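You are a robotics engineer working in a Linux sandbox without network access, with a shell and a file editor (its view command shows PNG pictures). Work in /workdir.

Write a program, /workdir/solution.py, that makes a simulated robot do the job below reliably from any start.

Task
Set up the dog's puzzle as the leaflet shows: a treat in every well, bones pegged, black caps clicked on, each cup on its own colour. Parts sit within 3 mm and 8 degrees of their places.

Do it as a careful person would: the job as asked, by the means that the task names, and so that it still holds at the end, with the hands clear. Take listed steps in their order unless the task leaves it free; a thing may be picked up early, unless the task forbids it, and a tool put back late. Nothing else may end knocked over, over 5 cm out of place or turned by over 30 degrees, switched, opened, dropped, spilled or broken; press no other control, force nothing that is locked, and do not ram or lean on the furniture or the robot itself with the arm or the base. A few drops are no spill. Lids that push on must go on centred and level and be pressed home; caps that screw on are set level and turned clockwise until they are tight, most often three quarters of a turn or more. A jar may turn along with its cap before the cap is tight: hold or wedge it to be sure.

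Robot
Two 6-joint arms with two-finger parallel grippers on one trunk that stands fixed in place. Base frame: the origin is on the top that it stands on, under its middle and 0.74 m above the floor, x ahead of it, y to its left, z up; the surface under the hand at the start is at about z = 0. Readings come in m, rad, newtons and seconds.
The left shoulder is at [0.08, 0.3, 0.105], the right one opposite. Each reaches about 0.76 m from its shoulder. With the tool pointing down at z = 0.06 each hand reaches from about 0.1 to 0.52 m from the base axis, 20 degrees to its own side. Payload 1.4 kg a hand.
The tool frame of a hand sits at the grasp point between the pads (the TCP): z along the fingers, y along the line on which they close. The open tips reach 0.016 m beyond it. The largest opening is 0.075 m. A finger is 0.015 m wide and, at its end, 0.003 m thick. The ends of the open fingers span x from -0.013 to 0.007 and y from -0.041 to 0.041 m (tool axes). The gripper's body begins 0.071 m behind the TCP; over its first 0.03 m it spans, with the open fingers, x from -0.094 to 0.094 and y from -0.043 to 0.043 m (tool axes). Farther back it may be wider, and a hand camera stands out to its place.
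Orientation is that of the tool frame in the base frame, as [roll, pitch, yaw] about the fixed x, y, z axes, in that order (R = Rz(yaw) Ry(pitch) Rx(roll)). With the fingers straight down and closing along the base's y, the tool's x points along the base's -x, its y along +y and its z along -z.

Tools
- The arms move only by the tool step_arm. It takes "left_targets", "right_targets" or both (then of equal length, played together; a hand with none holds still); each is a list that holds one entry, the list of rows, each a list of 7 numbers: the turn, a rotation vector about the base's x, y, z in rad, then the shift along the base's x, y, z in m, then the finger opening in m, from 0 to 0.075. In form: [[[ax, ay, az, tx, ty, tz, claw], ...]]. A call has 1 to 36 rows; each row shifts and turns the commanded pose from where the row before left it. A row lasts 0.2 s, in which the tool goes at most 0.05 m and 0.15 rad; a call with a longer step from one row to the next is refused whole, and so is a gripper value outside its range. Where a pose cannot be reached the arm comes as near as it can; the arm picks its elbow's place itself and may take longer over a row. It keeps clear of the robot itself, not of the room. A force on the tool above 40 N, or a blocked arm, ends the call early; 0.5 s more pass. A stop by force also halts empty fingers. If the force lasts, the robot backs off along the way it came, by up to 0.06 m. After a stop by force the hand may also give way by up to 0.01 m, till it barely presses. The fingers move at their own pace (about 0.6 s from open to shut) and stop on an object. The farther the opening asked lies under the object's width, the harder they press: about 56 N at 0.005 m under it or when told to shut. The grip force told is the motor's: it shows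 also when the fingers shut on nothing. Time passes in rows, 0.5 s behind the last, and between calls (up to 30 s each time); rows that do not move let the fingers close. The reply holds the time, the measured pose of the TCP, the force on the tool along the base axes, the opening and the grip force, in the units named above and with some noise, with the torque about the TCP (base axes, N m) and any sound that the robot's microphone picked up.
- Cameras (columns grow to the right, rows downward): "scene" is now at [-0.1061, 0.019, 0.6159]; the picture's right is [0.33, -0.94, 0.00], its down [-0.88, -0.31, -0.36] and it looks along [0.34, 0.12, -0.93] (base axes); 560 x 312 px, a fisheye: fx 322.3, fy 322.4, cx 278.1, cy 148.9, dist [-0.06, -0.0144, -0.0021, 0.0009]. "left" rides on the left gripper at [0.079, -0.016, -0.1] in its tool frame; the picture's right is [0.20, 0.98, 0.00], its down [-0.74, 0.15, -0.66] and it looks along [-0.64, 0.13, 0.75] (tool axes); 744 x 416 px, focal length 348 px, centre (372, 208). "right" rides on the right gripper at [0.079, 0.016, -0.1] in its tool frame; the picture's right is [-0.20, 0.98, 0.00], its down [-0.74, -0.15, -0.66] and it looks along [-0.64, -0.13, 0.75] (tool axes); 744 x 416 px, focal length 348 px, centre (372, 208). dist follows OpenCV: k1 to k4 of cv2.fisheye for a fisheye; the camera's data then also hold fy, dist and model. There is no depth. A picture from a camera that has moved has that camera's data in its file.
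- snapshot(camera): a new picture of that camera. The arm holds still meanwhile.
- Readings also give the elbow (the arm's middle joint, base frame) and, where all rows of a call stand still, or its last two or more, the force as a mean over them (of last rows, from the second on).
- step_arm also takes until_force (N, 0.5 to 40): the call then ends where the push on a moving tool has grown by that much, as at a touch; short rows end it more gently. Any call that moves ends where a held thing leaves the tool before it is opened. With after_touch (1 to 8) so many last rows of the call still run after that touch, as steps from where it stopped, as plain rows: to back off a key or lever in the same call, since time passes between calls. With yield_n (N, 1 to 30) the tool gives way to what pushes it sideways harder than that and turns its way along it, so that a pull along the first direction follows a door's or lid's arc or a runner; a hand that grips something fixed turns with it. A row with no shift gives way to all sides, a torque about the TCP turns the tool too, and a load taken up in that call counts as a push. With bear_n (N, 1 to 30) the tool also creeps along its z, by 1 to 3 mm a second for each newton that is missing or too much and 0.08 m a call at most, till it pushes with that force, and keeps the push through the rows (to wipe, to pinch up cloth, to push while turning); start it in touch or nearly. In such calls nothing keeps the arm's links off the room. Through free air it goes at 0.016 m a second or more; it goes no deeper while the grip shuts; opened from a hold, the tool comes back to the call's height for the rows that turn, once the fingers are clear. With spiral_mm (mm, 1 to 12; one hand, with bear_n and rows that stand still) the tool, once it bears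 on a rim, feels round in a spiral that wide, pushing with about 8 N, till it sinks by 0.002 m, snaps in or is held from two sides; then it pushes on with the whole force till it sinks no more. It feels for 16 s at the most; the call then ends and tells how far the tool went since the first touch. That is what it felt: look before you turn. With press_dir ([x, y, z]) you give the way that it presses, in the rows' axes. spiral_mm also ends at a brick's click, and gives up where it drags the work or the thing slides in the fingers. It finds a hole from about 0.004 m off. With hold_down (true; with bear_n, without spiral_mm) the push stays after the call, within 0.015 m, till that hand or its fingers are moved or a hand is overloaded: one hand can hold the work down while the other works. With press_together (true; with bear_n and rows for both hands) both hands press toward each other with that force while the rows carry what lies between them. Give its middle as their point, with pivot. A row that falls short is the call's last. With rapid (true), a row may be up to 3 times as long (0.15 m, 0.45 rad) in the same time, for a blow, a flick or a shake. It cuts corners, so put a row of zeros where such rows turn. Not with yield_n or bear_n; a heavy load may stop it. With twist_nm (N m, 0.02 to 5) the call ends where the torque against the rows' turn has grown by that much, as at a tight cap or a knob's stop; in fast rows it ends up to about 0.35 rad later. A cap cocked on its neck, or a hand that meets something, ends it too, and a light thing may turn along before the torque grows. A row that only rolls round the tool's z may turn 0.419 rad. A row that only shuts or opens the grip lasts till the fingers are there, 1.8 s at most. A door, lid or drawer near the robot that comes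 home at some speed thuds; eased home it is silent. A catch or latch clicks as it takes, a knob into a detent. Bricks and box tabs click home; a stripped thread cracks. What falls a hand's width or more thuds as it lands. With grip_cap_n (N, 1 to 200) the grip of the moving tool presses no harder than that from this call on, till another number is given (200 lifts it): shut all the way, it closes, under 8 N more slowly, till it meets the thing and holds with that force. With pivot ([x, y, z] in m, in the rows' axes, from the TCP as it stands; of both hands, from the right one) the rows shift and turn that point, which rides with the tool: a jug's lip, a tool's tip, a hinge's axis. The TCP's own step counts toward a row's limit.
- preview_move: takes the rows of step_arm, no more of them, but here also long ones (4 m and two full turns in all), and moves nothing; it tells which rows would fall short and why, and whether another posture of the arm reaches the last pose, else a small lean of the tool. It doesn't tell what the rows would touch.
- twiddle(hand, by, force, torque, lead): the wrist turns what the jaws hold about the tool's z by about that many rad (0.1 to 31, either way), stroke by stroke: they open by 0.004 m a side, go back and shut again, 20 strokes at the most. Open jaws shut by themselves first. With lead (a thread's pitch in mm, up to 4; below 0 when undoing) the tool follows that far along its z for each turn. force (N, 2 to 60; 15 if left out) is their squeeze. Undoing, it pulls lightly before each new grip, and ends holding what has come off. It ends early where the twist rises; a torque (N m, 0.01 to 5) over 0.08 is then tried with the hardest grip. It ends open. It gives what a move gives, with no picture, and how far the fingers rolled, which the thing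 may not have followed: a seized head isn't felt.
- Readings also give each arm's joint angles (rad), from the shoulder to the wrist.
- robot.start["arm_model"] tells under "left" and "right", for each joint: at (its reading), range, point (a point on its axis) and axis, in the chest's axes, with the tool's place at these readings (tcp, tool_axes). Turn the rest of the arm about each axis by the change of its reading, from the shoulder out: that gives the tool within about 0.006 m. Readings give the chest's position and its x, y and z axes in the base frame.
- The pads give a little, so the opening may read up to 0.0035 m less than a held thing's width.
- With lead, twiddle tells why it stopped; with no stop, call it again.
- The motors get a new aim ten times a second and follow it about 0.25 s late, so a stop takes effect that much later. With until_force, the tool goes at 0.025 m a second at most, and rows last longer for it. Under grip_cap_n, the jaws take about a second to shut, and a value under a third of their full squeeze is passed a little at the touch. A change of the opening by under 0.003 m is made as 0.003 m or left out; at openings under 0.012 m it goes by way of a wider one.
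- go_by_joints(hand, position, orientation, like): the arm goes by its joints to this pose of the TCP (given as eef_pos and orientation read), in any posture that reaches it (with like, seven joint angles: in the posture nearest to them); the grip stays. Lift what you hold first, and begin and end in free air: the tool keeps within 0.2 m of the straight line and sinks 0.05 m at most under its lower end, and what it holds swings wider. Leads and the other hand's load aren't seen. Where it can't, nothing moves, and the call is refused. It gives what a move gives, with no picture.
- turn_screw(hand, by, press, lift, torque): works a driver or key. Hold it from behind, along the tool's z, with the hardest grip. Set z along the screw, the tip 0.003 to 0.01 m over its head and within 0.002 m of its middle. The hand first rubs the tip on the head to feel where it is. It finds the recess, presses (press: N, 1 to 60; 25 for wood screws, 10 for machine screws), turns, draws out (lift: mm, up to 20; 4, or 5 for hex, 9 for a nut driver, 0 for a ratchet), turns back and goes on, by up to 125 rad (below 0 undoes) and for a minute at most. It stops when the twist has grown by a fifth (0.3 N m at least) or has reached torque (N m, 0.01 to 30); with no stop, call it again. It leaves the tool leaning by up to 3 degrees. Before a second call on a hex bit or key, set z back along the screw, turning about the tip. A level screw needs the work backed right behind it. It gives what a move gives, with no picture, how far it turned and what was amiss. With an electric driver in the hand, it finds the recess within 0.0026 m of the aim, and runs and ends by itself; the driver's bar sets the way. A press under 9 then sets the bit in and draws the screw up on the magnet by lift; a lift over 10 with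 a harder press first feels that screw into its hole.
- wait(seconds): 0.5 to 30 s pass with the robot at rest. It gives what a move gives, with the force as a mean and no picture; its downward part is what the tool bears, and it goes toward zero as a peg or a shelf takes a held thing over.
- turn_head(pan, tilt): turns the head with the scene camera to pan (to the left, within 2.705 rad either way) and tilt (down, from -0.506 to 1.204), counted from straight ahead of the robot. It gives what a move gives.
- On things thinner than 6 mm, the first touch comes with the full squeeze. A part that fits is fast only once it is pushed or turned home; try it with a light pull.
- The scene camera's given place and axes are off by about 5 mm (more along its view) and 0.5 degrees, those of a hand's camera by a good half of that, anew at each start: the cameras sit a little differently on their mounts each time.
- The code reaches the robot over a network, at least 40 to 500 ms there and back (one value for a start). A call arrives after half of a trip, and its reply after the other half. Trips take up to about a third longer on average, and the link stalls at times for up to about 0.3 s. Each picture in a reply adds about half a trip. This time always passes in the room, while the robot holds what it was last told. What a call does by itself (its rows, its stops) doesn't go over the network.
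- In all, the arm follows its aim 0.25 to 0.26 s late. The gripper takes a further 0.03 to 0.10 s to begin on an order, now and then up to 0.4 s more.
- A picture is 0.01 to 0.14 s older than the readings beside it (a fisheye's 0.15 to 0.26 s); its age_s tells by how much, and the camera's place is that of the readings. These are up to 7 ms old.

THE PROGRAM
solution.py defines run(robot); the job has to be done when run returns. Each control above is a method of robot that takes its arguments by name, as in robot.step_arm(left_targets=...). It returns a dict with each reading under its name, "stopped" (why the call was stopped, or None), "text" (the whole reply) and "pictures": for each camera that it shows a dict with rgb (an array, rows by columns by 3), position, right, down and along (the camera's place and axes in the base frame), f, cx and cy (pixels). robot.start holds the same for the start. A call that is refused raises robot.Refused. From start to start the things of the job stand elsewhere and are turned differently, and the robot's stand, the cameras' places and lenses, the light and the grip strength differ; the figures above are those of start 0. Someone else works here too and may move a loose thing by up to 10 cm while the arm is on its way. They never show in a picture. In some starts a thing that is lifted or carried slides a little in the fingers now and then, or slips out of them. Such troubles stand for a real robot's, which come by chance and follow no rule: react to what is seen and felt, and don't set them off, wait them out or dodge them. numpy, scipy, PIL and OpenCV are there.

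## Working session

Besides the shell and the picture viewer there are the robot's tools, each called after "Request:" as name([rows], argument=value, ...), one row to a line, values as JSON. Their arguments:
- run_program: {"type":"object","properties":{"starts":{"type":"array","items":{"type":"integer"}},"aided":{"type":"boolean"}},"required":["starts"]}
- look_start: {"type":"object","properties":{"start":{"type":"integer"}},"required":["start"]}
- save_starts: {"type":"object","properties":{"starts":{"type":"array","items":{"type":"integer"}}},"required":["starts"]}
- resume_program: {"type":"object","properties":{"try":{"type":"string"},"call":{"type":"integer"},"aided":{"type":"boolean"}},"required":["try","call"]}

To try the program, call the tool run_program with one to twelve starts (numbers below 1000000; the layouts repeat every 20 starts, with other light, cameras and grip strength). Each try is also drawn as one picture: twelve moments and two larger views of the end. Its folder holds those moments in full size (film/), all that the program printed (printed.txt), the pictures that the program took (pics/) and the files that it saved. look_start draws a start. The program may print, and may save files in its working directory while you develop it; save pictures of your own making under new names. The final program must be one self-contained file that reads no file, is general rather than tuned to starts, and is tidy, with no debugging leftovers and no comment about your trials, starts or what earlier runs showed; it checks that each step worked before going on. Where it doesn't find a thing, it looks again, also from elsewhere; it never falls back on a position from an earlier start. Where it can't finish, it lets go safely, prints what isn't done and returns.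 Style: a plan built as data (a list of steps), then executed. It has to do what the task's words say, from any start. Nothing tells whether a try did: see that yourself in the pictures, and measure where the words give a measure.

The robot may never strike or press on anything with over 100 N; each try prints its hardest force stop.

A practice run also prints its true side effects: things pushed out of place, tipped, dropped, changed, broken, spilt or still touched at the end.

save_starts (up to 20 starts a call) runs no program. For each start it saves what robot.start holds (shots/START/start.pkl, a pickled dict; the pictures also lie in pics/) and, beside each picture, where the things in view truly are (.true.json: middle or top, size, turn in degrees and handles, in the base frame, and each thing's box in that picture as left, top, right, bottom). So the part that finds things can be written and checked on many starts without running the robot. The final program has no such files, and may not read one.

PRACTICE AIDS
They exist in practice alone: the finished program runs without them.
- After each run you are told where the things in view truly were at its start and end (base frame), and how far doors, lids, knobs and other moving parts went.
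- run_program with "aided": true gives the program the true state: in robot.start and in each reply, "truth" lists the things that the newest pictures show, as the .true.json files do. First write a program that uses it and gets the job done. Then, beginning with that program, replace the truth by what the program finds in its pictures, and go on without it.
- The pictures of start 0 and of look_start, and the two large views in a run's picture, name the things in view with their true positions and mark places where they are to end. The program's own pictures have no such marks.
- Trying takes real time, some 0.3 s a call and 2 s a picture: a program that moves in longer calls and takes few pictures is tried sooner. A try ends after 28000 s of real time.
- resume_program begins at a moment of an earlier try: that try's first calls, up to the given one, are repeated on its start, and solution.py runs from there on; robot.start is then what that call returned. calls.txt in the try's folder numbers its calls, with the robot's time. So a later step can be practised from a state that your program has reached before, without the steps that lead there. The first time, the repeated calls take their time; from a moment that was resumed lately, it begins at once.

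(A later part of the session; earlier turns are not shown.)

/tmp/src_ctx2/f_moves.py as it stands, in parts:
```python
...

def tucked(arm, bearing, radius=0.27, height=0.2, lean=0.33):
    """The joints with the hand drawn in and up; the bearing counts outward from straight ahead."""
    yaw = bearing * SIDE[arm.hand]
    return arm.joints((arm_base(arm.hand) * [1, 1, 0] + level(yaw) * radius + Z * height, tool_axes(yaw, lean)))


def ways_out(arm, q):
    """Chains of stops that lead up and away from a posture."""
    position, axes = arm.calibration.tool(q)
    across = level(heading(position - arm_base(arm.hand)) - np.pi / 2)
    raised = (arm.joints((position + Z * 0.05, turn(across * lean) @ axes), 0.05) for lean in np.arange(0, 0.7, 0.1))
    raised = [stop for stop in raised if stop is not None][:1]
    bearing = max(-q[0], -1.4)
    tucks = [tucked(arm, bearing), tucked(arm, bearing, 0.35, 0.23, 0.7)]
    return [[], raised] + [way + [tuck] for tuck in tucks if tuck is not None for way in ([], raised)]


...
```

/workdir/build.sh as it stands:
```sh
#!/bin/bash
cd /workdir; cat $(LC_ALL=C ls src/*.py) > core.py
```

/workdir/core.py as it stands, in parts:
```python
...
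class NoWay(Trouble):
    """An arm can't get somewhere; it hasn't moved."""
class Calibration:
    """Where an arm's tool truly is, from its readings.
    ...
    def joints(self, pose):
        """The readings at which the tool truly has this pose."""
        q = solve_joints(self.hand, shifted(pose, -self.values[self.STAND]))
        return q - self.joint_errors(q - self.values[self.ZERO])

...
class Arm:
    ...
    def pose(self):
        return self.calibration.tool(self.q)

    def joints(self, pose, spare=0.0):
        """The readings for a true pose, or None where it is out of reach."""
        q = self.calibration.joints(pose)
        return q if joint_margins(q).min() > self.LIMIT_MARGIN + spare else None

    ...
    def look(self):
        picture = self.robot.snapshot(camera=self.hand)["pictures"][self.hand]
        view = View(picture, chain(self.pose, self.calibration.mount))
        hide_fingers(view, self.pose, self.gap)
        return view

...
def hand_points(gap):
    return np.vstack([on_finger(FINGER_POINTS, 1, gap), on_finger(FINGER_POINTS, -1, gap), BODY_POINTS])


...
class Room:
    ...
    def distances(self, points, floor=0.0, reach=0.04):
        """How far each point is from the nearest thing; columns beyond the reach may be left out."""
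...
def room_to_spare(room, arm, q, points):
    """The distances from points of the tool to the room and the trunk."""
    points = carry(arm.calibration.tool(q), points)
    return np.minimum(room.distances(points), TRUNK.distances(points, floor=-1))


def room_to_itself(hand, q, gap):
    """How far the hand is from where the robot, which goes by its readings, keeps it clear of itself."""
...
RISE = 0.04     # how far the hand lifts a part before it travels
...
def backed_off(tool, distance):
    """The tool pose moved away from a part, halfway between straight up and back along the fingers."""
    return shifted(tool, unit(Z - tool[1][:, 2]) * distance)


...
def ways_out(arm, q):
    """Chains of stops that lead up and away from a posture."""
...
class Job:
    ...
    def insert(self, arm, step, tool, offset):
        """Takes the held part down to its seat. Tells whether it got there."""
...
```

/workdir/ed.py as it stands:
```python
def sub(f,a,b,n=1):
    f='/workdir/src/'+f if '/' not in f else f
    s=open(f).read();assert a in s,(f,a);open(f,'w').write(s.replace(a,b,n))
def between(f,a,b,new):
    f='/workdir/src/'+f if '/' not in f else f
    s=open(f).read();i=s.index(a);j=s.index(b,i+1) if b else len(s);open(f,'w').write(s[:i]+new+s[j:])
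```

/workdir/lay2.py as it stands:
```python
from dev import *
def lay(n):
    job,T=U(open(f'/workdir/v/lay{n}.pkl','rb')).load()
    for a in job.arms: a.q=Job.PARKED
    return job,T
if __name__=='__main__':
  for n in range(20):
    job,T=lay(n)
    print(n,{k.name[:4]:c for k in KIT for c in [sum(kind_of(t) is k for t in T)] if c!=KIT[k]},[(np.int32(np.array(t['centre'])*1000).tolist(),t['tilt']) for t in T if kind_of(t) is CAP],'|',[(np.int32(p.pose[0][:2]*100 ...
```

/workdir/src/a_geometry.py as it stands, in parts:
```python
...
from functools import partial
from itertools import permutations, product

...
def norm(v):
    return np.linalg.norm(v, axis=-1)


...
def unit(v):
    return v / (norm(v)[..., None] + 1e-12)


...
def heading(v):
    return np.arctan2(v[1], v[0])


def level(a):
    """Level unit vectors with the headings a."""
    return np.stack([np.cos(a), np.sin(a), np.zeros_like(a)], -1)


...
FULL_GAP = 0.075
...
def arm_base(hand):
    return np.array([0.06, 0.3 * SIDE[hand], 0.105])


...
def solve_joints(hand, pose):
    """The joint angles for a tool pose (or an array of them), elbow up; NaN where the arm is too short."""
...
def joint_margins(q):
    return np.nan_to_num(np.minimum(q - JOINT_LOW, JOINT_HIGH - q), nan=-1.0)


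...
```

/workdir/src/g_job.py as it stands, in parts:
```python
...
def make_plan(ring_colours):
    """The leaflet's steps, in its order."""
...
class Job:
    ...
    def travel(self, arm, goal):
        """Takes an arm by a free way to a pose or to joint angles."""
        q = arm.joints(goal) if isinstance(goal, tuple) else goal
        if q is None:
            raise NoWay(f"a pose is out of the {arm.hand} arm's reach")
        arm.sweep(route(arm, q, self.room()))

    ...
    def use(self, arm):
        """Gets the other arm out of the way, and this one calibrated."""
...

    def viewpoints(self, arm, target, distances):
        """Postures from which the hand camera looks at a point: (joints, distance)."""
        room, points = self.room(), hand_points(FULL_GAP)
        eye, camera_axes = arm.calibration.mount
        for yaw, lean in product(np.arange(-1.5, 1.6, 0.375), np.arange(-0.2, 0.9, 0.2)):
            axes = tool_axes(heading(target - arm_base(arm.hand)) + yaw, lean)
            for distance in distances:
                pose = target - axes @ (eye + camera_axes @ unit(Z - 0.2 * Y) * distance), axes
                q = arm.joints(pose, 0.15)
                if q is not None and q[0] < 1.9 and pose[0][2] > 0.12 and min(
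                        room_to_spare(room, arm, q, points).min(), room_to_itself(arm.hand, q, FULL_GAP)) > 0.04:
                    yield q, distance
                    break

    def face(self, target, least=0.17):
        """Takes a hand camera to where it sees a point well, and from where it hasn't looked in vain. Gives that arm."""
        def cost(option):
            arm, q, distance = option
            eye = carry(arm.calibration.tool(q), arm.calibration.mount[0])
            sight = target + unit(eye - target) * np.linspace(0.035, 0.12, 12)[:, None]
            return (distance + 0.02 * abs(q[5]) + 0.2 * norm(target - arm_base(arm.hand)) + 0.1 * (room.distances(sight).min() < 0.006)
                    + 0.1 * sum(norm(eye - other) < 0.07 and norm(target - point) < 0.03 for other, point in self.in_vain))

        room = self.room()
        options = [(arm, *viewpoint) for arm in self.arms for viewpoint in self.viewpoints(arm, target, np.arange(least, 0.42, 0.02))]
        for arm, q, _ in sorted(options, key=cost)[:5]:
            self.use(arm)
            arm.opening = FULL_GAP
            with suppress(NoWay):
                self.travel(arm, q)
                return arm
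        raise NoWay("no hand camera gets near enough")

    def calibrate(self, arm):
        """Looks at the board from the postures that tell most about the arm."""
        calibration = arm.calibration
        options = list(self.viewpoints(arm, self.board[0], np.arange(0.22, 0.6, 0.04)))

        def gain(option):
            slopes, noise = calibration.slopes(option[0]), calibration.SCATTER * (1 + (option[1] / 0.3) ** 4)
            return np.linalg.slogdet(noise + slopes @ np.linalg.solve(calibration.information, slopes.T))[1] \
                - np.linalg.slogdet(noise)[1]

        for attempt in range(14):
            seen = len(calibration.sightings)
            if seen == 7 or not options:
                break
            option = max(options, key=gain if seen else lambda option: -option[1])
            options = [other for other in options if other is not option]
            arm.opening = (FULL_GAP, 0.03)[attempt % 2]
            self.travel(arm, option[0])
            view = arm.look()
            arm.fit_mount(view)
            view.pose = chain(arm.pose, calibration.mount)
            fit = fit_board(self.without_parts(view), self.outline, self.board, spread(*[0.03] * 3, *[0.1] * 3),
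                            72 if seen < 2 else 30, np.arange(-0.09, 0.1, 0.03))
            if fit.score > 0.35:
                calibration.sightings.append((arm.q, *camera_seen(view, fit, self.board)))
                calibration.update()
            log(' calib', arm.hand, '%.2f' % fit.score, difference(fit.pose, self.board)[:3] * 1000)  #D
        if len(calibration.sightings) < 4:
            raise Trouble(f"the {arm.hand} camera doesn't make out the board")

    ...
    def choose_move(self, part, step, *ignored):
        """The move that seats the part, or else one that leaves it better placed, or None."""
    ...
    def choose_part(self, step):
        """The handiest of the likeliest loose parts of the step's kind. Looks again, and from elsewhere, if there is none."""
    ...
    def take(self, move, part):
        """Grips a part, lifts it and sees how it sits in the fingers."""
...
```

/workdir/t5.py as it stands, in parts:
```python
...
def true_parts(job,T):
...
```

```bash
cd /workdir && cat > x_full.py <<'E'
import sys;sys.path.insert(0,'/workdir')
import dev
def run(robot): dev.run(robot,LIMIT=6500)
E
cp x_full.py solution.py; ./build.sh; python3 -m pyflakes core.py 2>&1 | head; timeout 300 python3 t5.py 1 15 2>&1 | tail -30 | cut -c1-200
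```

```text
python3.13: No module named pyflakes
   1 treat 8 [523 272  11] tilt 90 t1.2   way inf after 2 []   way 4.06 after 1 [('l', 10, [279, 279]), ('l', 17, [256, 75])] leans 20 45
   1 cap 1 [ 140 -287    9] tilt 0 t1.2   way inf after 4 []   way 5.30 after 5 [('r', 13, [299, -300]), ('r', 18, [360, 41])] leans 40 15
1 20s  r10 l10 l10 l0 l20 l10 l10 l0 r20 r10 r10 r10 r10 r10 l20 l10 l10 l10
   15 treat 1 the right arm has no free way False
   15 treat 7 [354 120  11] tilt 90 t1.2   way inf after 6 []   way 3.12 after 2 [('r', 11, [259, -60]), ('r', 17, [204, -251])] leans 30 35
   15 treat 8 [ 116 -137   11] tilt 90 t1.3   way 5.06 after 11 [('l', 12, [204, -183])]   way 3.54 after 6 [('l', 11, [159, -60]), ('r', 16, [204, -183])] leans 30 37
   15 cap 2 [  89 -550    9] tilt 179 t1.2   way inf after 0 []   way 6.34 after 5 [('r', 3, [159, -540]), ('r', 22, [159, -540]), ('r', 17, [308, -353])] leans 40 29
   15 cap 2 [ 159 -540   20] tilt 90 t1.2   way inf after 0 []   way 2.61 after 1 [('r', 12, [159, -540]), ('r', 17, [308, -353])] leans 40 25
15 27s  r0 r0 r0 r10 r10 r10 r20 r0 r10 r20 r0 r10 r10 r10 r20 r10 r10 r10
```

```bash
cd /workdir && cat t5.py; grep -B6 -A2 "no free way" runs/019*/log.txt | cut -c1-220; grep -B8 "no hand camera\|doesn't make" runs/019*/log.txt | grep -v options | cut -c1-200 | tail -50
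```

```text
"""planner on the 20 layouts with true poses"""
from lay2 import *
core.log=lambda *a:LOG.append(' '.join(map(str,a)))
def true_parts(job,T):
    out=[];off=np.median([np.array(t['centre'])-p.pose[0] for t in T for p in job.loose if p.kind is kind_of(t) and p.kind is not BONE and t['tilt']<3 and norm(p.pose[0]-t['centre'])<.02],0)*[1,1,0]
    for t in T:
        k=kind_of(t)
        if not k: continue
        c=np.array(t['centre'])-off;tilt=np.radians(t['tilt']);mat=job.table.mat
        if k is BONE:
            near=min((p for p in job.loose if p.kind is BONE),key=lambda p:norm(p.pose[0]-c));ax=near.pose[1];c=c+ax[:,0]*.01
        elif tilt<.05: ax=np.eye(3)
        else:
            l=carry(inverse(mat[0]),c);i=np.argmax(np.abs(l[:2])-mat[1][:2]);out_=mat[0][1][:,i]*np.sign(l[i]);ax=about_z(heading(out_))@about_y(tilt)
        out.append(Part(k,(c,ax),1.,.002))
    for k in KIT:
        for p in job.loose:
            if p.kind is k and not within(board_box(job.board),p.pose[0]) and p.pose[0][1]<.3 and sum(o.kind is k for o in out)<KIT[k] and not any(overlap(p,o) for o in out):
                c=p.pose[0].copy();l=carry(inverse(job.table.mat[0]),c);ax=p.pose[1]
                if k is CAP and abs(abs(l[0])-job.table.mat[1][0]-.006)<.012: ax=about_z(np.pi)@about_y(.45);c=carry(job.table.mat[0],[-job.table.mat[1][0]-.01,l[1],.013])
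                else: c=resting(k,c*[1,1,0]+Z*job.table.heights(c,job.board)[0],ax)[0]
                out.append(Part(k,(c,ax),1.,.002))
    return out
if __name__=='__main__':
 for n in map(int,sys.argv[1:] or range(20)):
    job,T=lay(n);job.loose=true_parts(job,T);job.plan=make_plan(['green','red','yellow','purple'])
    job.table.trunk=TRUNK.distances(MAP.reshape(-1,3)+Z*.03,floor=-1).reshape(MAP.shape[:2])<.007
    job.stuck=[]
    for a in job.arms: a.refused=[]
    T0=time.time();line=''
    for s in job.plan:
        p=job.choose_part(s)
        for k in range(6):
            LOG=[];t=time.time();m=job.choose_move(p,s);t=time.time()-t
            if m is None or m.cost>2.2 or not m.goal.step: print('  ',n,s.name,np.int32(p.pose[0]*1000),'tilt %d'%np.degrees(p.tilt),'t%.1f'%t,*LOG,'' if m is None else 'leans %d %d'%tuple(np.degrees(angle_between(-x[1][:,2],Z)) for x in (m.take,m.leave)))
            if m is None: break
            a=m.arm
            for o in job.arms:
                if o is not a: o.q=Job.PARKED
            try:
                a.opening=a.gap=m.width+.012;q=a.joints(backed_off(m.take,RISE));route(a,q,job.room());a.q=a.joints(shifted(m.take,Z*RISE))
                a.held=Part(p.kind,chain(inverse(m.take),p.pose));job.loose.remove(p);q=a.joints(shifted(m.leave,Z*m.goal.rise));route(a,q,job.room());a.q=q
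            except NoWay as e: print('  ',n,s.name,e,a.held is not None)
            a.held=None
            if p in job.loose: job.loose.remove(p)
            if m.goal.step: line+=' %s%d'%(a.hand[0],np.degrees(angle_between(-m.leave[1][:,2],Z)));break
            p=Part(p.kind,m.goal.rest,1.,.002);job.loose.append(p)
        if p in job.loose: job.loose.remove(p)
        s.done=True
    print(n,'%.0fs'%(time.time()-T0),line,flush=True)
runs/019_start13/log.txt-[41]    options 0.65 t0 z9 0.30 t90 z10 0.26 t90 z11 0.25 t89 z10 0.17 t88 z11 0.17 t91 z11 0.21 t90 z10
runs/019_start13/log.txt-[41]     truth-found [ 0.1 -5.9 -0.6] tilt 0
runs/019_start13/log.txt-[41]   seen treat 0.65 [  76.9 -118.1    9.6] tilt 0 moved [-0.   6.1  0.6]
runs/019_start13/log.txt-[46]  calib left 0.79 [  3.2  17.3 -17.8]
runs/019_start13/log.txt-[48]  calib left 0.64 [-1.5 -1.1  1.7]
runs/019_start13/log.txt-[50]  calib left 0.48 [-0.7  0.8 -1.3]
runs/019_start13/log.txt:[50] !! treat [ 0.1 -0.1  0. ] the left arm has no free way
runs/019_start13/log.txt-[50]   way 0.26 after 2 [('r', 19, [304, -384])]
runs/019_start13/log.txt-[55]    options 0.48 t89 z9 0.29 t89 z19 0.42 t90 z9 0.34 t89 z10 0.20 t0 z8 0.21 t90 z10 0.20 t89 z19 0.10 t21 z7 0.11 t19 z7 0.13 t21 z7 0.25 t16 z7 0.13 t20 z7
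runs/019_start10/log.txt-[25]   seen cap 0.32 [ 297.7 -489.9   20.5] tilt 89 moved [  6.4 -10.3   2.5]
runs/019_start10/log.txt-[25] !! the cap is not where it was seen
runs/019_start10/log.txt-[27]   seen cap 0.33 [ 298.1 -489.3   20.5] tilt 90 moved [ 6.8 -9.7  2.5]
runs/019_start10/log.txt-[27] !! the cap is not where it was seen
runs/019_start10/log.txt-[27]   way 0.39 after 3 [('r', 16, [356, -162])]
runs/019_start10/log.txt-[29]   seen cap 0.52 [  87.4 -460.6    9.5] tilt 1 moved [ 0.2 -6.4  0.5]
runs/019_start10/log.txt:[29] !! cap [ 0.1 -0.5  0. ] no hand camera gets near enough
--
runs/019_start11/log.txt-[33] !! the treat is not where it was seen
runs/019_start11/log.txt-[35]     truth-found [-45.9 660.    7. ] tilt 0
runs/019_start11/log.txt-[35]   seen treat 0.11 [ 445.9 -670.    11. ] tilt 90 moved [-11.8  28.4   2. ]
runs/019_start11/log.txt-[35] !! the treat is not where it was seen
runs/019_start11/log.txt-[35]   way 0.07 after 1 [('r', 18, [365, -163])]
runs/019_start11/log.txt-[37]   seen cap 0.50 [  92.8 -489.     9.8] tilt 0 moved [ 3.7 -6.4  0.8]
runs/019_start11/log.txt:[37] !! cap [ 0.1 -0.5  0. ] no hand camera gets near enough
--
runs/019_start13/log.txt-[9] board [ 253.2 -280.3   39. ] -0.4283721910487149 0.7502715594048031
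runs/019_start13/log.txt-[9] loose [('trea', [158, -114, 18], 99), ('trea', [219, 66, 18], 99), ('trea', [247, -76, 18], 99), ('trea', [299, -54, 18], 98), ('trea', [349, -56, 18], 98), ('cap', [52, -
runs/019_start13/log.txt-[9]   way inf after 0 []
runs/019_start13/log.txt-[9]   way inf after 0 []
runs/019_start13/log.txt-[11]  calib right 0.84 [ 0.5 -5.8 -2.5]
runs/019_start13/log.txt-[13]  calib right 0.84 [-2.2 -0.7 -1.3]
runs/019_start13/log.txt-[15]  calib right 0.82 [ 0.1  0.3 -0.3]
runs/019_start13/log.txt:[15] !! cap [ 0.7 -0.6  0. ] the right camera doesn't make out the board
--
runs/019_start13/log.txt-[31]   seen cap 0.19 [ 262.1 -469.8   20.5] tilt 90 moved [17.  -4.3  2.5]
runs/019_start13/log.txt-[31] !! the cap is not where it was seen
runs/019_start13/log.txt-[33]   seen cap 0.23 [ 238.5 -476.4   20.4] tilt 89 moved [ -6.6 -10.9   2.4]
runs/019_start13/log.txt-[33] !! the cap is not where it was seen
runs/019_start13/log.txt-[33]   way 0.30 after 3 [('r', 16, [305, -212])]
runs/019_start13/log.txt-[35]   seen cap 0.59 [  28.3 -450.5    9.2] tilt 1 moved [-5.9 -4.6  0.2]
runs/019_start13/log.txt:[35] !! cap [ 0.  -0.4  0. ] no hand camera gets near enough
--
runs/019_start15/log.txt-[35] !! the cap is not where it was seen
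runs/019_start15/log.txt-[37]   seen cap 0.25 [ 252.8 -486.3   17.8] tilt 178 moved [  9.7 -10.8  -0.2]
runs/019_start15/log.txt-[37] !! the cap is not where it was seen
runs/019_start15/log.txt-[37]   way 0.02 after 1 [('r', 17, [308, -217])]
runs/019_start15/log.txt-[39]   seen cap 0.00 [  70.6 -437.9    9. ] tilt 0 moved [-0.3 24.3  0. ]
runs/019_start15/log.txt-[39] !! the cap is not where it was seen
runs/019_start15/log.txt:[39] !! cap [ 0.1 -0.5  0. ] no hand camera gets near enough
```

```bash
cd /workdir && cat > t10.py <<'E'
from lay2 import *
for n in (13,15,6,1,4,10):
    job,T=lay(n);t=time.time()
    print(n,job.board[0]*1000,[(a.hand,len(o),np.round([min(d for _,d in o),np.median([d for _,d in o])],2).tolist() if o else 0) for a in job.arms for o in [list(job.viewpoints(a,job.board[0],np.arange(.22,.6,.04)))]],time.time()-t)
job,T=lay(1)
for x in np.arange(.56,-.05,-.05):
    print('%4d'%(x*1000),*['%2d/%2d'%(min(len(o),99),min([d for _,d in o],default=0)*100) for y in np.arange(0,-.76,-.06) for o in [list(job.viewpoints(job.arms[1],np.array([x,y,.01]),np.arange(.17,.42,.02)))]])
E
python3 t10.py; python3 - <<'E'
from ed import *
sub('g_job.py','product(np.arange(-1.5, 1.6, 0.375), np.arange(-0.2, 0.9, 0.2))','product(np.arange(-1.875, 1.9, 0.375), np.arange(-1.0, 0.9, 0.2))')
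E
./build.sh; python3 t10.py
```

```text
13 [ 253.1 -280.3   39. ] [('left', 8, [0.3, 0.34]), ('right', 3, [0.22, 0.22])] 0.17791199684143066
15 [ 256.8 -285.1   39. ] [('left', 8, [0.3, 0.34]), ('right', 4, [0.22, 0.22])] 0.18650579452514648
6 [308.1 280.2  39. ] [('left', 19, [0.22, 0.22]), ('right', 6, [0.3, 0.34])] 0.17516446113586426
1 [308.4 -27.   39. ] [('left', 14, [0.22, 0.26]), ('right', 17, [0.22, 0.26])] 0.1735994815826416
4 [301.3  36.1  39. ] [('left', 16, [0.22, 0.26]), ('right', 15, [0.22, 0.26])] 0.17251873016357422
10 [ 304.4 -230.7   39. ] [('left', 10, [0.26, 0.3]), ('right', 18, [0.22, 0.22])] 0.17011547088623047
 560  8/28  8/28 10/28 10/28 10/28 10/28 10/28  9/28  9/28  8/30  8/34  6/34  1/40
 510  9/28 10/28 12/26 13/26 14/26 14/26 14/26 13/26 11/28 10/28  8/32  8/34  6/34
 459 10/28 13/26 14/26 15/26 15/26 15/26 14/26 15/26 13/26 11/28  9/28  9/28  7/30
 409 13/26 15/26 15/26 16/26 16/26 17/26 16/26 16/26 15/26 15/26 12/26  9/28  8/28
 359 14/26 14/26 17/26 20/24 21/24 20/24 21/24 20/24 17/26 15/26 14/26 11/26  8/28
 309 13/26 16/26 21/24 19/24 17/24 16/24 17/24 19/24 21/24 17/26 15/26 14/26 10/26
 259 13/26 22/24 19/24 13/24  2/26  1/26  2/26 13/24 19/24 22/24 16/26 15/26 12/26
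 209 14/26 19/24 13/24  0/ 0  0/ 0  0/ 0  0/ 0  0/ 0 13/24 19/24 17/26 14/26 13/26
 159 19/24 16/24  1/26  0/ 0  0/ 0  0/ 0  0/ 0  0/ 0  1/26 18/24 23/24 14/26 14/26
 109 10/24  9/24  0/ 0  0/ 0  0/ 0  0/ 0  0/ 0  0/ 0  0/ 0 16/24 21/24 16/26 14/26
  59  5/26  2/24  0/ 0  0/ 0  0/ 0  0/ 0  0/ 0  0/ 0  0/ 0 14/24 20/24 16/26 14/26
   9  2/28  2/26  0/ 0  0/ 0  0/ 0  0/ 0  0/ 0  0/ 0  0/ 0 16/24 21/24 14/26 14/26
 -40  3/28  2/28  0/ 0  0/ 0  0/ 0  0/ 0  0/ 0  0/ 0  1/26 17/24 23/24 15/26 14/26
13 [ 253.1 -280.3   39. ] [('left', 8, [0.3, 0.34]), ('right', 3, [0.22, 0.22])] 0.36749792098999023
15 [ 256.8 -285.1   39. ] [('left', 8, [0.3, 0.34]), ('right', 4, [0.22, 0.22])] 0.38140130043029785
6 [308.1 280.2  39. ] [('left', 27, [0.22, 0.22]), ('right', 6, [0.3, 0.34])] 0.34436774253845215
1 [308.4 -27.   39. ] [('left', 19, [0.22, 0.26]), ('right', 25, [0.22, 0.22])] 0.3708658218383789
4 [301.3  36.1  39. ] [('left', 24, [0.22, 0.22]), ('right', 19, [0.22, 0.26])] 0.34099745750427246
10 [ 304.4 -230.7   39. ] [('left', 10, [0.26, 0.3]), ('right', 26, [0.22, 0.22])] 0.34302854537963867
 560  8/28  8/28 10/28 10/28 10/28 10/28 10/28  9/28  9/28  8/30  8/34  6/34  1/40
 510  9/28 10/28 12/26 13/26 14/26 14/26 14/26 13/26 11/28 10/28  8/32  8/34  6/34
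 459 10/28 13/26 15/24 17/24 19/24 20/24 18/24 17/24 14/24 11/28  9/28  9/28  7/30
 409 13/26 16/24 20/24 22/24 22/24 24/24 22/24 22/24 17/24 15/26 12/26  9/28  8/28
 359 15/24 19/24 23/24 26/24 28/24 27/24 28/24 26/24 20/24 15/26 14/26 11/26  8/28
 309 19/24 23/24 28/24 26/24 24/24 22/24 24/24 26/24 28/24 24/24 19/24 14/26 10/26
 259 19/24 29/24 26/24 18/24  3/24  2/24  3/24 18/24 26/24 29/24 21/24 16/24 12/26
 209 19/24 26/24 18/24  0/ 0  0/ 0  0/ 0  0/ 0  0/ 0 18/24 26/24 23/24 17/24 13/26
 159 25/24 22/24  2/24  0/ 0  0/ 0  0/ 0  0/ 0  0/ 0  2/24 25/24 30/24 16/24 14/26
 109 13/24 11/24  0/ 0  0/ 0  0/ 0  0/ 0  0/ 0  0/ 0  0/ 0 21/24 28/24 17/26 14/26
  59  7/24  3/24  0/ 0  0/ 0  0/ 0  0/ 0  0/ 0  0/ 0  0/ 0 19/24 27/24 17/26 14/26
   9  2/28  2/26  0/ 0  0/ 0  0/ 0  0/ 0  0/ 0  0/ 0  0/ 0 21/24 28/24 15/26 14/26
 -40  3/28  2/28  0/ 0  0/ 0  0/ 0  0/ 0  0/ 0  0/ 0  2/24 22/24 29/24 15/26 14/26
```

```bash
cd /workdir && python3 - <<'E'
from ed import *
sub('f_moves.py','def tucked(','''def viewpoints(arm, target, least):
    """Postures in which the hand camera sees a point beyond the fingers, from no nearer than least.

    Gives the joints, the camera's places, and how poor each view is.
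    """
    grid = np.meshgrid(np.arange(-0.9, 0.95, 0.15), np.arange(0.13, 0.52, 0.04), (0.1, 0.135, 0.17, 0.22, 0.28),
                       np.arange(-1.8, 1.85, 0.3), np.arange(-0.45, 0.95, 0.15))
    aside, radius, height, yaw, lean = (values.ravel() for values in grid)
    base, values, mount = arm_base(arm.hand), arm.calibration.values, arm.calibration.mount
    bearing = heading(target - base) + aside
    positions = base * [1, 1, 0] + level(bearing) * radius[:, None] + Z * height[:, None]
    axes = Rotation.from_euler("ZY", np.stack([bearing + yaw, np.pi - lean], 1)).as_matrix()
    eyes = positions + axes @ mount[0]
    local = np.einsum("nij,ni->nj", axes, target - eyes) @ mount[1]
    off_centre = norm((local[:, :2] / np.maximum(local[:, 2:], 0.01) - [0, -0.24]) * [1, 3.5])
    q = solve_joints(arm.hand, (positions - values[Calibration.STAND], axes)) - values[Calibration.ZERO]
    good = (off_centre < 0.6) & (norm(local) > least) & (joint_margins(q).min(1) > 0.15) & (q[:, 0] < 1.9)
    return q[good], eyes[good], (norm(local) + 0.08 * off_centre + 0.02 * np.abs(q[:, 5]))[good]


def is_roomy(arm, q, room):
    return min(room_to_spare(room, arm, q, hand_points(FULL_GAP)).min(), room_to_itself(arm.hand, q, FULL_GAP)) > 0.035


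def tucked(''')
between('g_job.py','    def viewpoints(self','            view = arm.look()\n            arm.fit_mount','''    def face(self, target, least=0.17):
        """Takes a hand camera to where it sees a point well, and from where it hasn't looked in vain. Gives that arm."""
        room, options = self.room(), []
        for arm in self.arms:
            q, eyes, costs = viewpoints(arm, target, least)
            sight = target + unit(eyes - target)[:, None] * np.linspace(0.035, 0.11, 8)[:, None]
            if len(q):
                costs += 0.1 * (room.distances(sight.reshape(-1, 3)).reshape(len(q), -1).min(1) < 0.006)
            for eye, point in self.in_vain:
                costs += 0.1 * (norm(eyes - eye) < 0.08) * (norm(target - point) < 0.03)
            options += zip(costs + 0.2 * norm(target - arm_base(arm.hand)), [arm] * len(q), q)
        options.sort(key=lambda option: option[0])
        for arm, q in islice(((arm, q) for _, arm, q in options if is_roomy(arm, q, room)), 5):
            self.use(arm)
            arm.opening = FULL_GAP
            with suppress(NoWay):
                self.travel(arm, q)
                return arm
        raise NoWay("no hand camera gets near enough")

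    def calibrate(self, arm):
        """Looks at the board from the postures that tell most about the arm."""
        calibration, room = arm.calibration, self.room()
        postures, _, costs = viewpoints(arm, self.board[0], 0.22)
        best = np.argsort(costs)[:1 + len(costs) // 2]
        options = [(postures[i], costs[i]) for i in best[::1 + len(best) // 150] if is_roomy(arm, postures[i], room)]

        def gain(option):
            slopes, noise = calibration.slopes(option[0]), calibration.SCATTER * (1 + (option[1] / 0.34) ** 4)
            return np.linalg.slogdet(noise + slopes @ np.linalg.solve(calibration.information, slopes.T))[1] \\
                - np.linalg.slogdet(noise)[1]

        for attempt in range(14):
            seen = len(calibration.sightings)
            if seen == 7 or not options:
                break
            option = max(options, key=gain if seen else lambda option: -option[1])
            options = [other for other in options if np.abs(other[0] - option[0]).max() > 0.2]
            arm.opening = (FULL_GAP, 0.03)[attempt % 2]
            try:
                self.travel(arm, option[0])
            except NoWay:
                continue
''')
sub('a_geometry.py','import permutations','import islice, permutations')
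E
./build.sh; cat > t10.py <<'E'
from lay2 import *
for n in (13,15,6,1,4,10):
    job,T=lay(n);t=time.time()
    for a in job.arms:
        q,e,c=viewpoints(a,job.board[0],.22);best=np.argsort(c)[:1+len(c)//2];o=[i for i in best[::1+len(best)//150] if is_roomy(a,q[i],job.room())]
        print(n,job.board[0]*1000,a.hand,len(q),len(o),np.percentile(c[o],[0,50,100])*100,np.ptp(q[o],axis=0),'%.2f'%(time.time()-t))
job,T=lay(1);room=job.room();a=job.arms[1]
def best(p):
    q,e,c=viewpoints(a,p,.17)
    for i in np.argsort(c):
        if is_roomy(a,q[i],room): return '%2d'%(norm(e[i]-p)*100)
    return '--'
for x in np.arange(.56,-.05,-.05): print('%4d'%(x*1000),*[best(np.array([x,y,.01])) for y in np.arange(0,-.76,-.06)])
E
python3 t10.py
```

```text
13 [ 253.1 -280.3   39. ] left 2343 110 [30.1 43.8 51. ] [1.  1.2 1.6 1.3 1.4 2.6] 0.39
13 [ 253.1 -280.3   39. ] right 620 42 [23.7 28.  29.2] [1.5 0.6 0.4 0.3 0.8 3.2] 0.69
15 [ 256.8 -285.1   39. ] left 2335 106 [30.9 44.5 51.5] [1.  1.3 1.9 1.2 1.6 2.7] 0.38
15 [ 256.8 -285.1   39. ] right 657 43 [23.9 27.8 29.1] [1.3 0.6 0.4 0.2 0.9 3. ] 0.69
6 [308.1 280.2  39. ] left 1298 69 [22.8 28.4 30.5] [1.8 0.8 0.8 0.4 1.8 3.7] 0.38
6 [308.1 280.2  39. ] right 2402 96 [32.5 45.6 53. ] [1.2 1.3 1.9 1.3 1.6 2.8] 0.75
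1 [308.4 -27.   39. ] left 2274 105 [23.  32.6 38.2] [1.2 1.2 1.4 1.2 1.6 3.4] 0.38
1 [308.4 -27.   39. ] right 2148 96 [22.8 31.7 36.1] [1.4 1.1 1.4 1.1 1.6 3.3] 0.74
4 [301.3  36.1  39. ] left 2073 104 [25.4 31.2 35.3] [1.4 1.1 1.2 0.8 1.3 3.3] 0.42
4 [301.3  36.1  39. ] right 2273 104 [25.2 33.  38.3] [1.4 1.3 1.5 1.1 1.8 3.1] 0.82
10 [ 304.4 -230.7   39. ] left 2487 95 [27.3 41.3 49.1] [1.2 1.3 1.9 1.3 1.5 2.3] 0.36
10 [ 304.4 -230.7   39. ] right 1357 66 [24.8 28.4 30.6] [1.7 0.8 0.8 0.4 1.6 3.5] 0.71
 560 25 22 24 23 22 22 22 20 21 24 32 32 35
 510 22 23 21 21 22 21 22 22 22 28 28 32 31
 459 22 22 22 22 21 21 21 22 22 26 30 29 28
 409 22 20 21 22 21 21 21 22 21 23 24 23 26
 359 20 21 21 21 21 21 21 21 21 22 22 22 23
 309 22 21 21 21 21 21 21 21 21 21 21 21 21
 259 21 21 21 21 21 20 21 21 21 21 21 22 21
 209 20 21 21 21 21 21 21 21 21 21 20 21 22
 159 21 21 20 21 22 22 22 21 20 21 21 22 24
 109 22 21 21 21 23 24 23 21 21 21 21 21 25
  59 23 21 21 22 24 -- 24 22 21 21 21 21 25
   9 24 21 21 22 22 -- 22 21 21 21 21 21 25
 -40 28 24 21 21 22 22 21 21 20 21 21 22 23
```

```bash
cd /workdir && python3 - <<'E'
from ed import *
sub('g_job.py','''        best = np.argsort(costs)[:1 + len(costs) // 2]
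''','''        best = np.argsort(costs)[:(costs < 0.52).sum()]
''')
E
./build.sh; cat > t11.py <<'E'
from t5 import *
import t5
core.log=print
job,T=lay(15);job.loose=true_parts(job,T);job.plan=make_plan(['green','red','yellow','purple']);job.stuck=[]
for a in job.arms: a.refused=[]
s=job.plan[0];p=job.choose_part(s);m=job.choose_move(p,s);a=m.arm;a.opening=a.gap=m.width+.012
goal=a.joints(backed_off(m.take,RISE));room=job.room();pts=hand_points(a.gap)
np.set_printoptions(precision=2)
print(p.pose[0],goal,m.take[0])
def sp(q): return np.array([room_to_spare(room,a,q,pts).min(),room_to_itself(a.hand,q,a.gap)])*1000
print(sp(goal))
for back in ways_out(a,goal):
    st=[goal]+back
    print('way',[x for x in back])
    for x,y in zip(st,st[1:]): print('   ',np.min([sp(q) for q in np.linspace(x,y,20)],0))
print(a.q)
for back in ways_out(a,a.q):
    st=[a.q]+back
    print('way',[x for x in back])
    for x,y in zip(st,st[1:]): print('   ',np.min([sp(q) for q in np.linspace(x,y,20)],0))
E
python3 t11.py
```

```text
  way 0.13 after 3 [('r', 17, [308, -389])]
[ 0.03 -0.12  0.01] [ 1.96 -0.27  2.29  1.1   1.57 -1.18] [ 0.03 -0.12  0.02]
[28.49 25.22]
way []
way [array([ 1.96, -0.3 ,  2.11,  1.31,  1.57, -1.18])]
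    [28.49 24.27]
way [array([ 1.4 , -0.11,  1.6 ,  1.3 ,  1.57,  0.  ])]
    [ -4.98 -13.2 ]
way [array([ 1.96, -0.3 ,  2.11,  1.31,  1.57, -1.18]), array([ 1.4 , -0.11,  1.6 ,  1.3 ,  1.57,  0.  ])]
    [28.49 24.27]
    [ 8.08 -0.14]
way [array([ 1.4 , -0.13,  1.61,  0.93,  1.57,  0.  ])]
    [ -9.93 -18.89]
way [array([ 1.96, -0.3 ,  2.11,  1.31,  1.57, -1.18]), array([ 1.4 , -0.13,  1.61,  0.93,  1.57,  0.  ])]
    [28.49 24.27]
    [ 1.57 -6.77]
[-2.4   0.35  0.95  1.35  1.57  0.  ]
way []
way [array([-2.4 ,  0.22,  0.98,  1.25,  1.57,  0.  ])]
    [219.13 102.98]
way [array([-2.4 , -0.11,  1.6 ,  1.3 ,  1.57,  0.  ])]
    [150.5   88.81]
way [array([-2.4 ,  0.22,  0.98,  1.25,  1.57,  0.  ]), array([-2.4 , -0.11,  1.6 ,  1.3 ,  1.57,  0.  ])]
    [219.13 102.98]
    [150.5   88.81]
way [array([-2.4 , -0.13,  1.61,  0.93,  1.57,  0.  ])]
    [194.89 102.98]
way [array([-2.4 ,  0.22,  0.98,  1.25,  1.57,  0.  ]), array([-2.4 , -0.13,  1.61,  0.93,  1.57,  0.  ])]
    [219.13 102.98]
    [194.89 119.96]
```

```bash
cd /workdir && python3 - <<'E'
from ed import *
sub('f_moves.py','''    return [[], raised] + [way + [tuck] for tuck in tucks if tuck is not None for way in ([], raised)]
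''','''    ways = [[], raised] + [[stop, np.append(0.9, stop[1:])] for stop in raised if stop[0] > 1.2]
    return ways + [way + [tuck] for tuck in tucks if tuck is not None for way in ways]
''')
sub('f_moves.py','''    bearing = max(-q[0], -1.4)''','''    bearing = max(-q[0], -1.2)''')
E
./build.sh; sed -i 's/    job.stuck=\[\]/    job.stuck=[];job.in_vain=[]/' t5.py; (timeout 500 python3 t5.py 15 13 18 1 11 > /tmp/a.txt 2>&1 & timeout 500 python3 t5.py 6 19 14 10 3 > /tmp/b.txt 2>&1; wait; cat /tmp/a.txt /tmp/b.txt | grep -v "  way" | cut -c1-200)
```

```text
15 29s  r0 r0 r0 r10 r10 r10 r20 r0 r10 r20 r0 r10 r10 r10 r20 r10 r10 r10
13 21s  r0 r0 r0 r0 r0 r0 r0 r50 r0 r20 r0 r0 r10 r10 r20 r0 r30 r20
18 21s  l10 l10 l0 l0 l0 l10 l60 l50 r30 r10 l0 r10 l20 r10 l10 l0 l10 l10
1 20s  r10 l10 l10 l0 l20 l10 l10 l0 r20 r10 r10 r10 r10 r10 l20 l10 l10 l10
11 21s  r0 r0 r0 r0 r10 r20 r20 l50 r10 r0 r0 r0 r10 r10 r10 r10 r30 r10
6 21s  l0 l0 l0 l0 l0 l0 l50 l0 l10 l0 l0 l10 l10 l20 l10 l10 l10
19 18s  r0 l20 l10 l10 l20 l10 l10 l50 r10 r10 r10 r20 r10 r10 l30 l20 l20 l10
14 22s  l10 l10 l0 l0 l10 l0 l60 l50 r20 r0 r10 r10 r20 l10 l10 r10 l0 l10
10 19s  r10 r0 r0 r20 r20 r20 r20 l50 r10 r0 r0 r0 r10 r10 r20 r10 r10 r10
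3 20s  r10 l10 l10 l0 r20 l10 l0 l0 r20 r10 r10 r10 r10 r10 l20 l20 l10 r20
```

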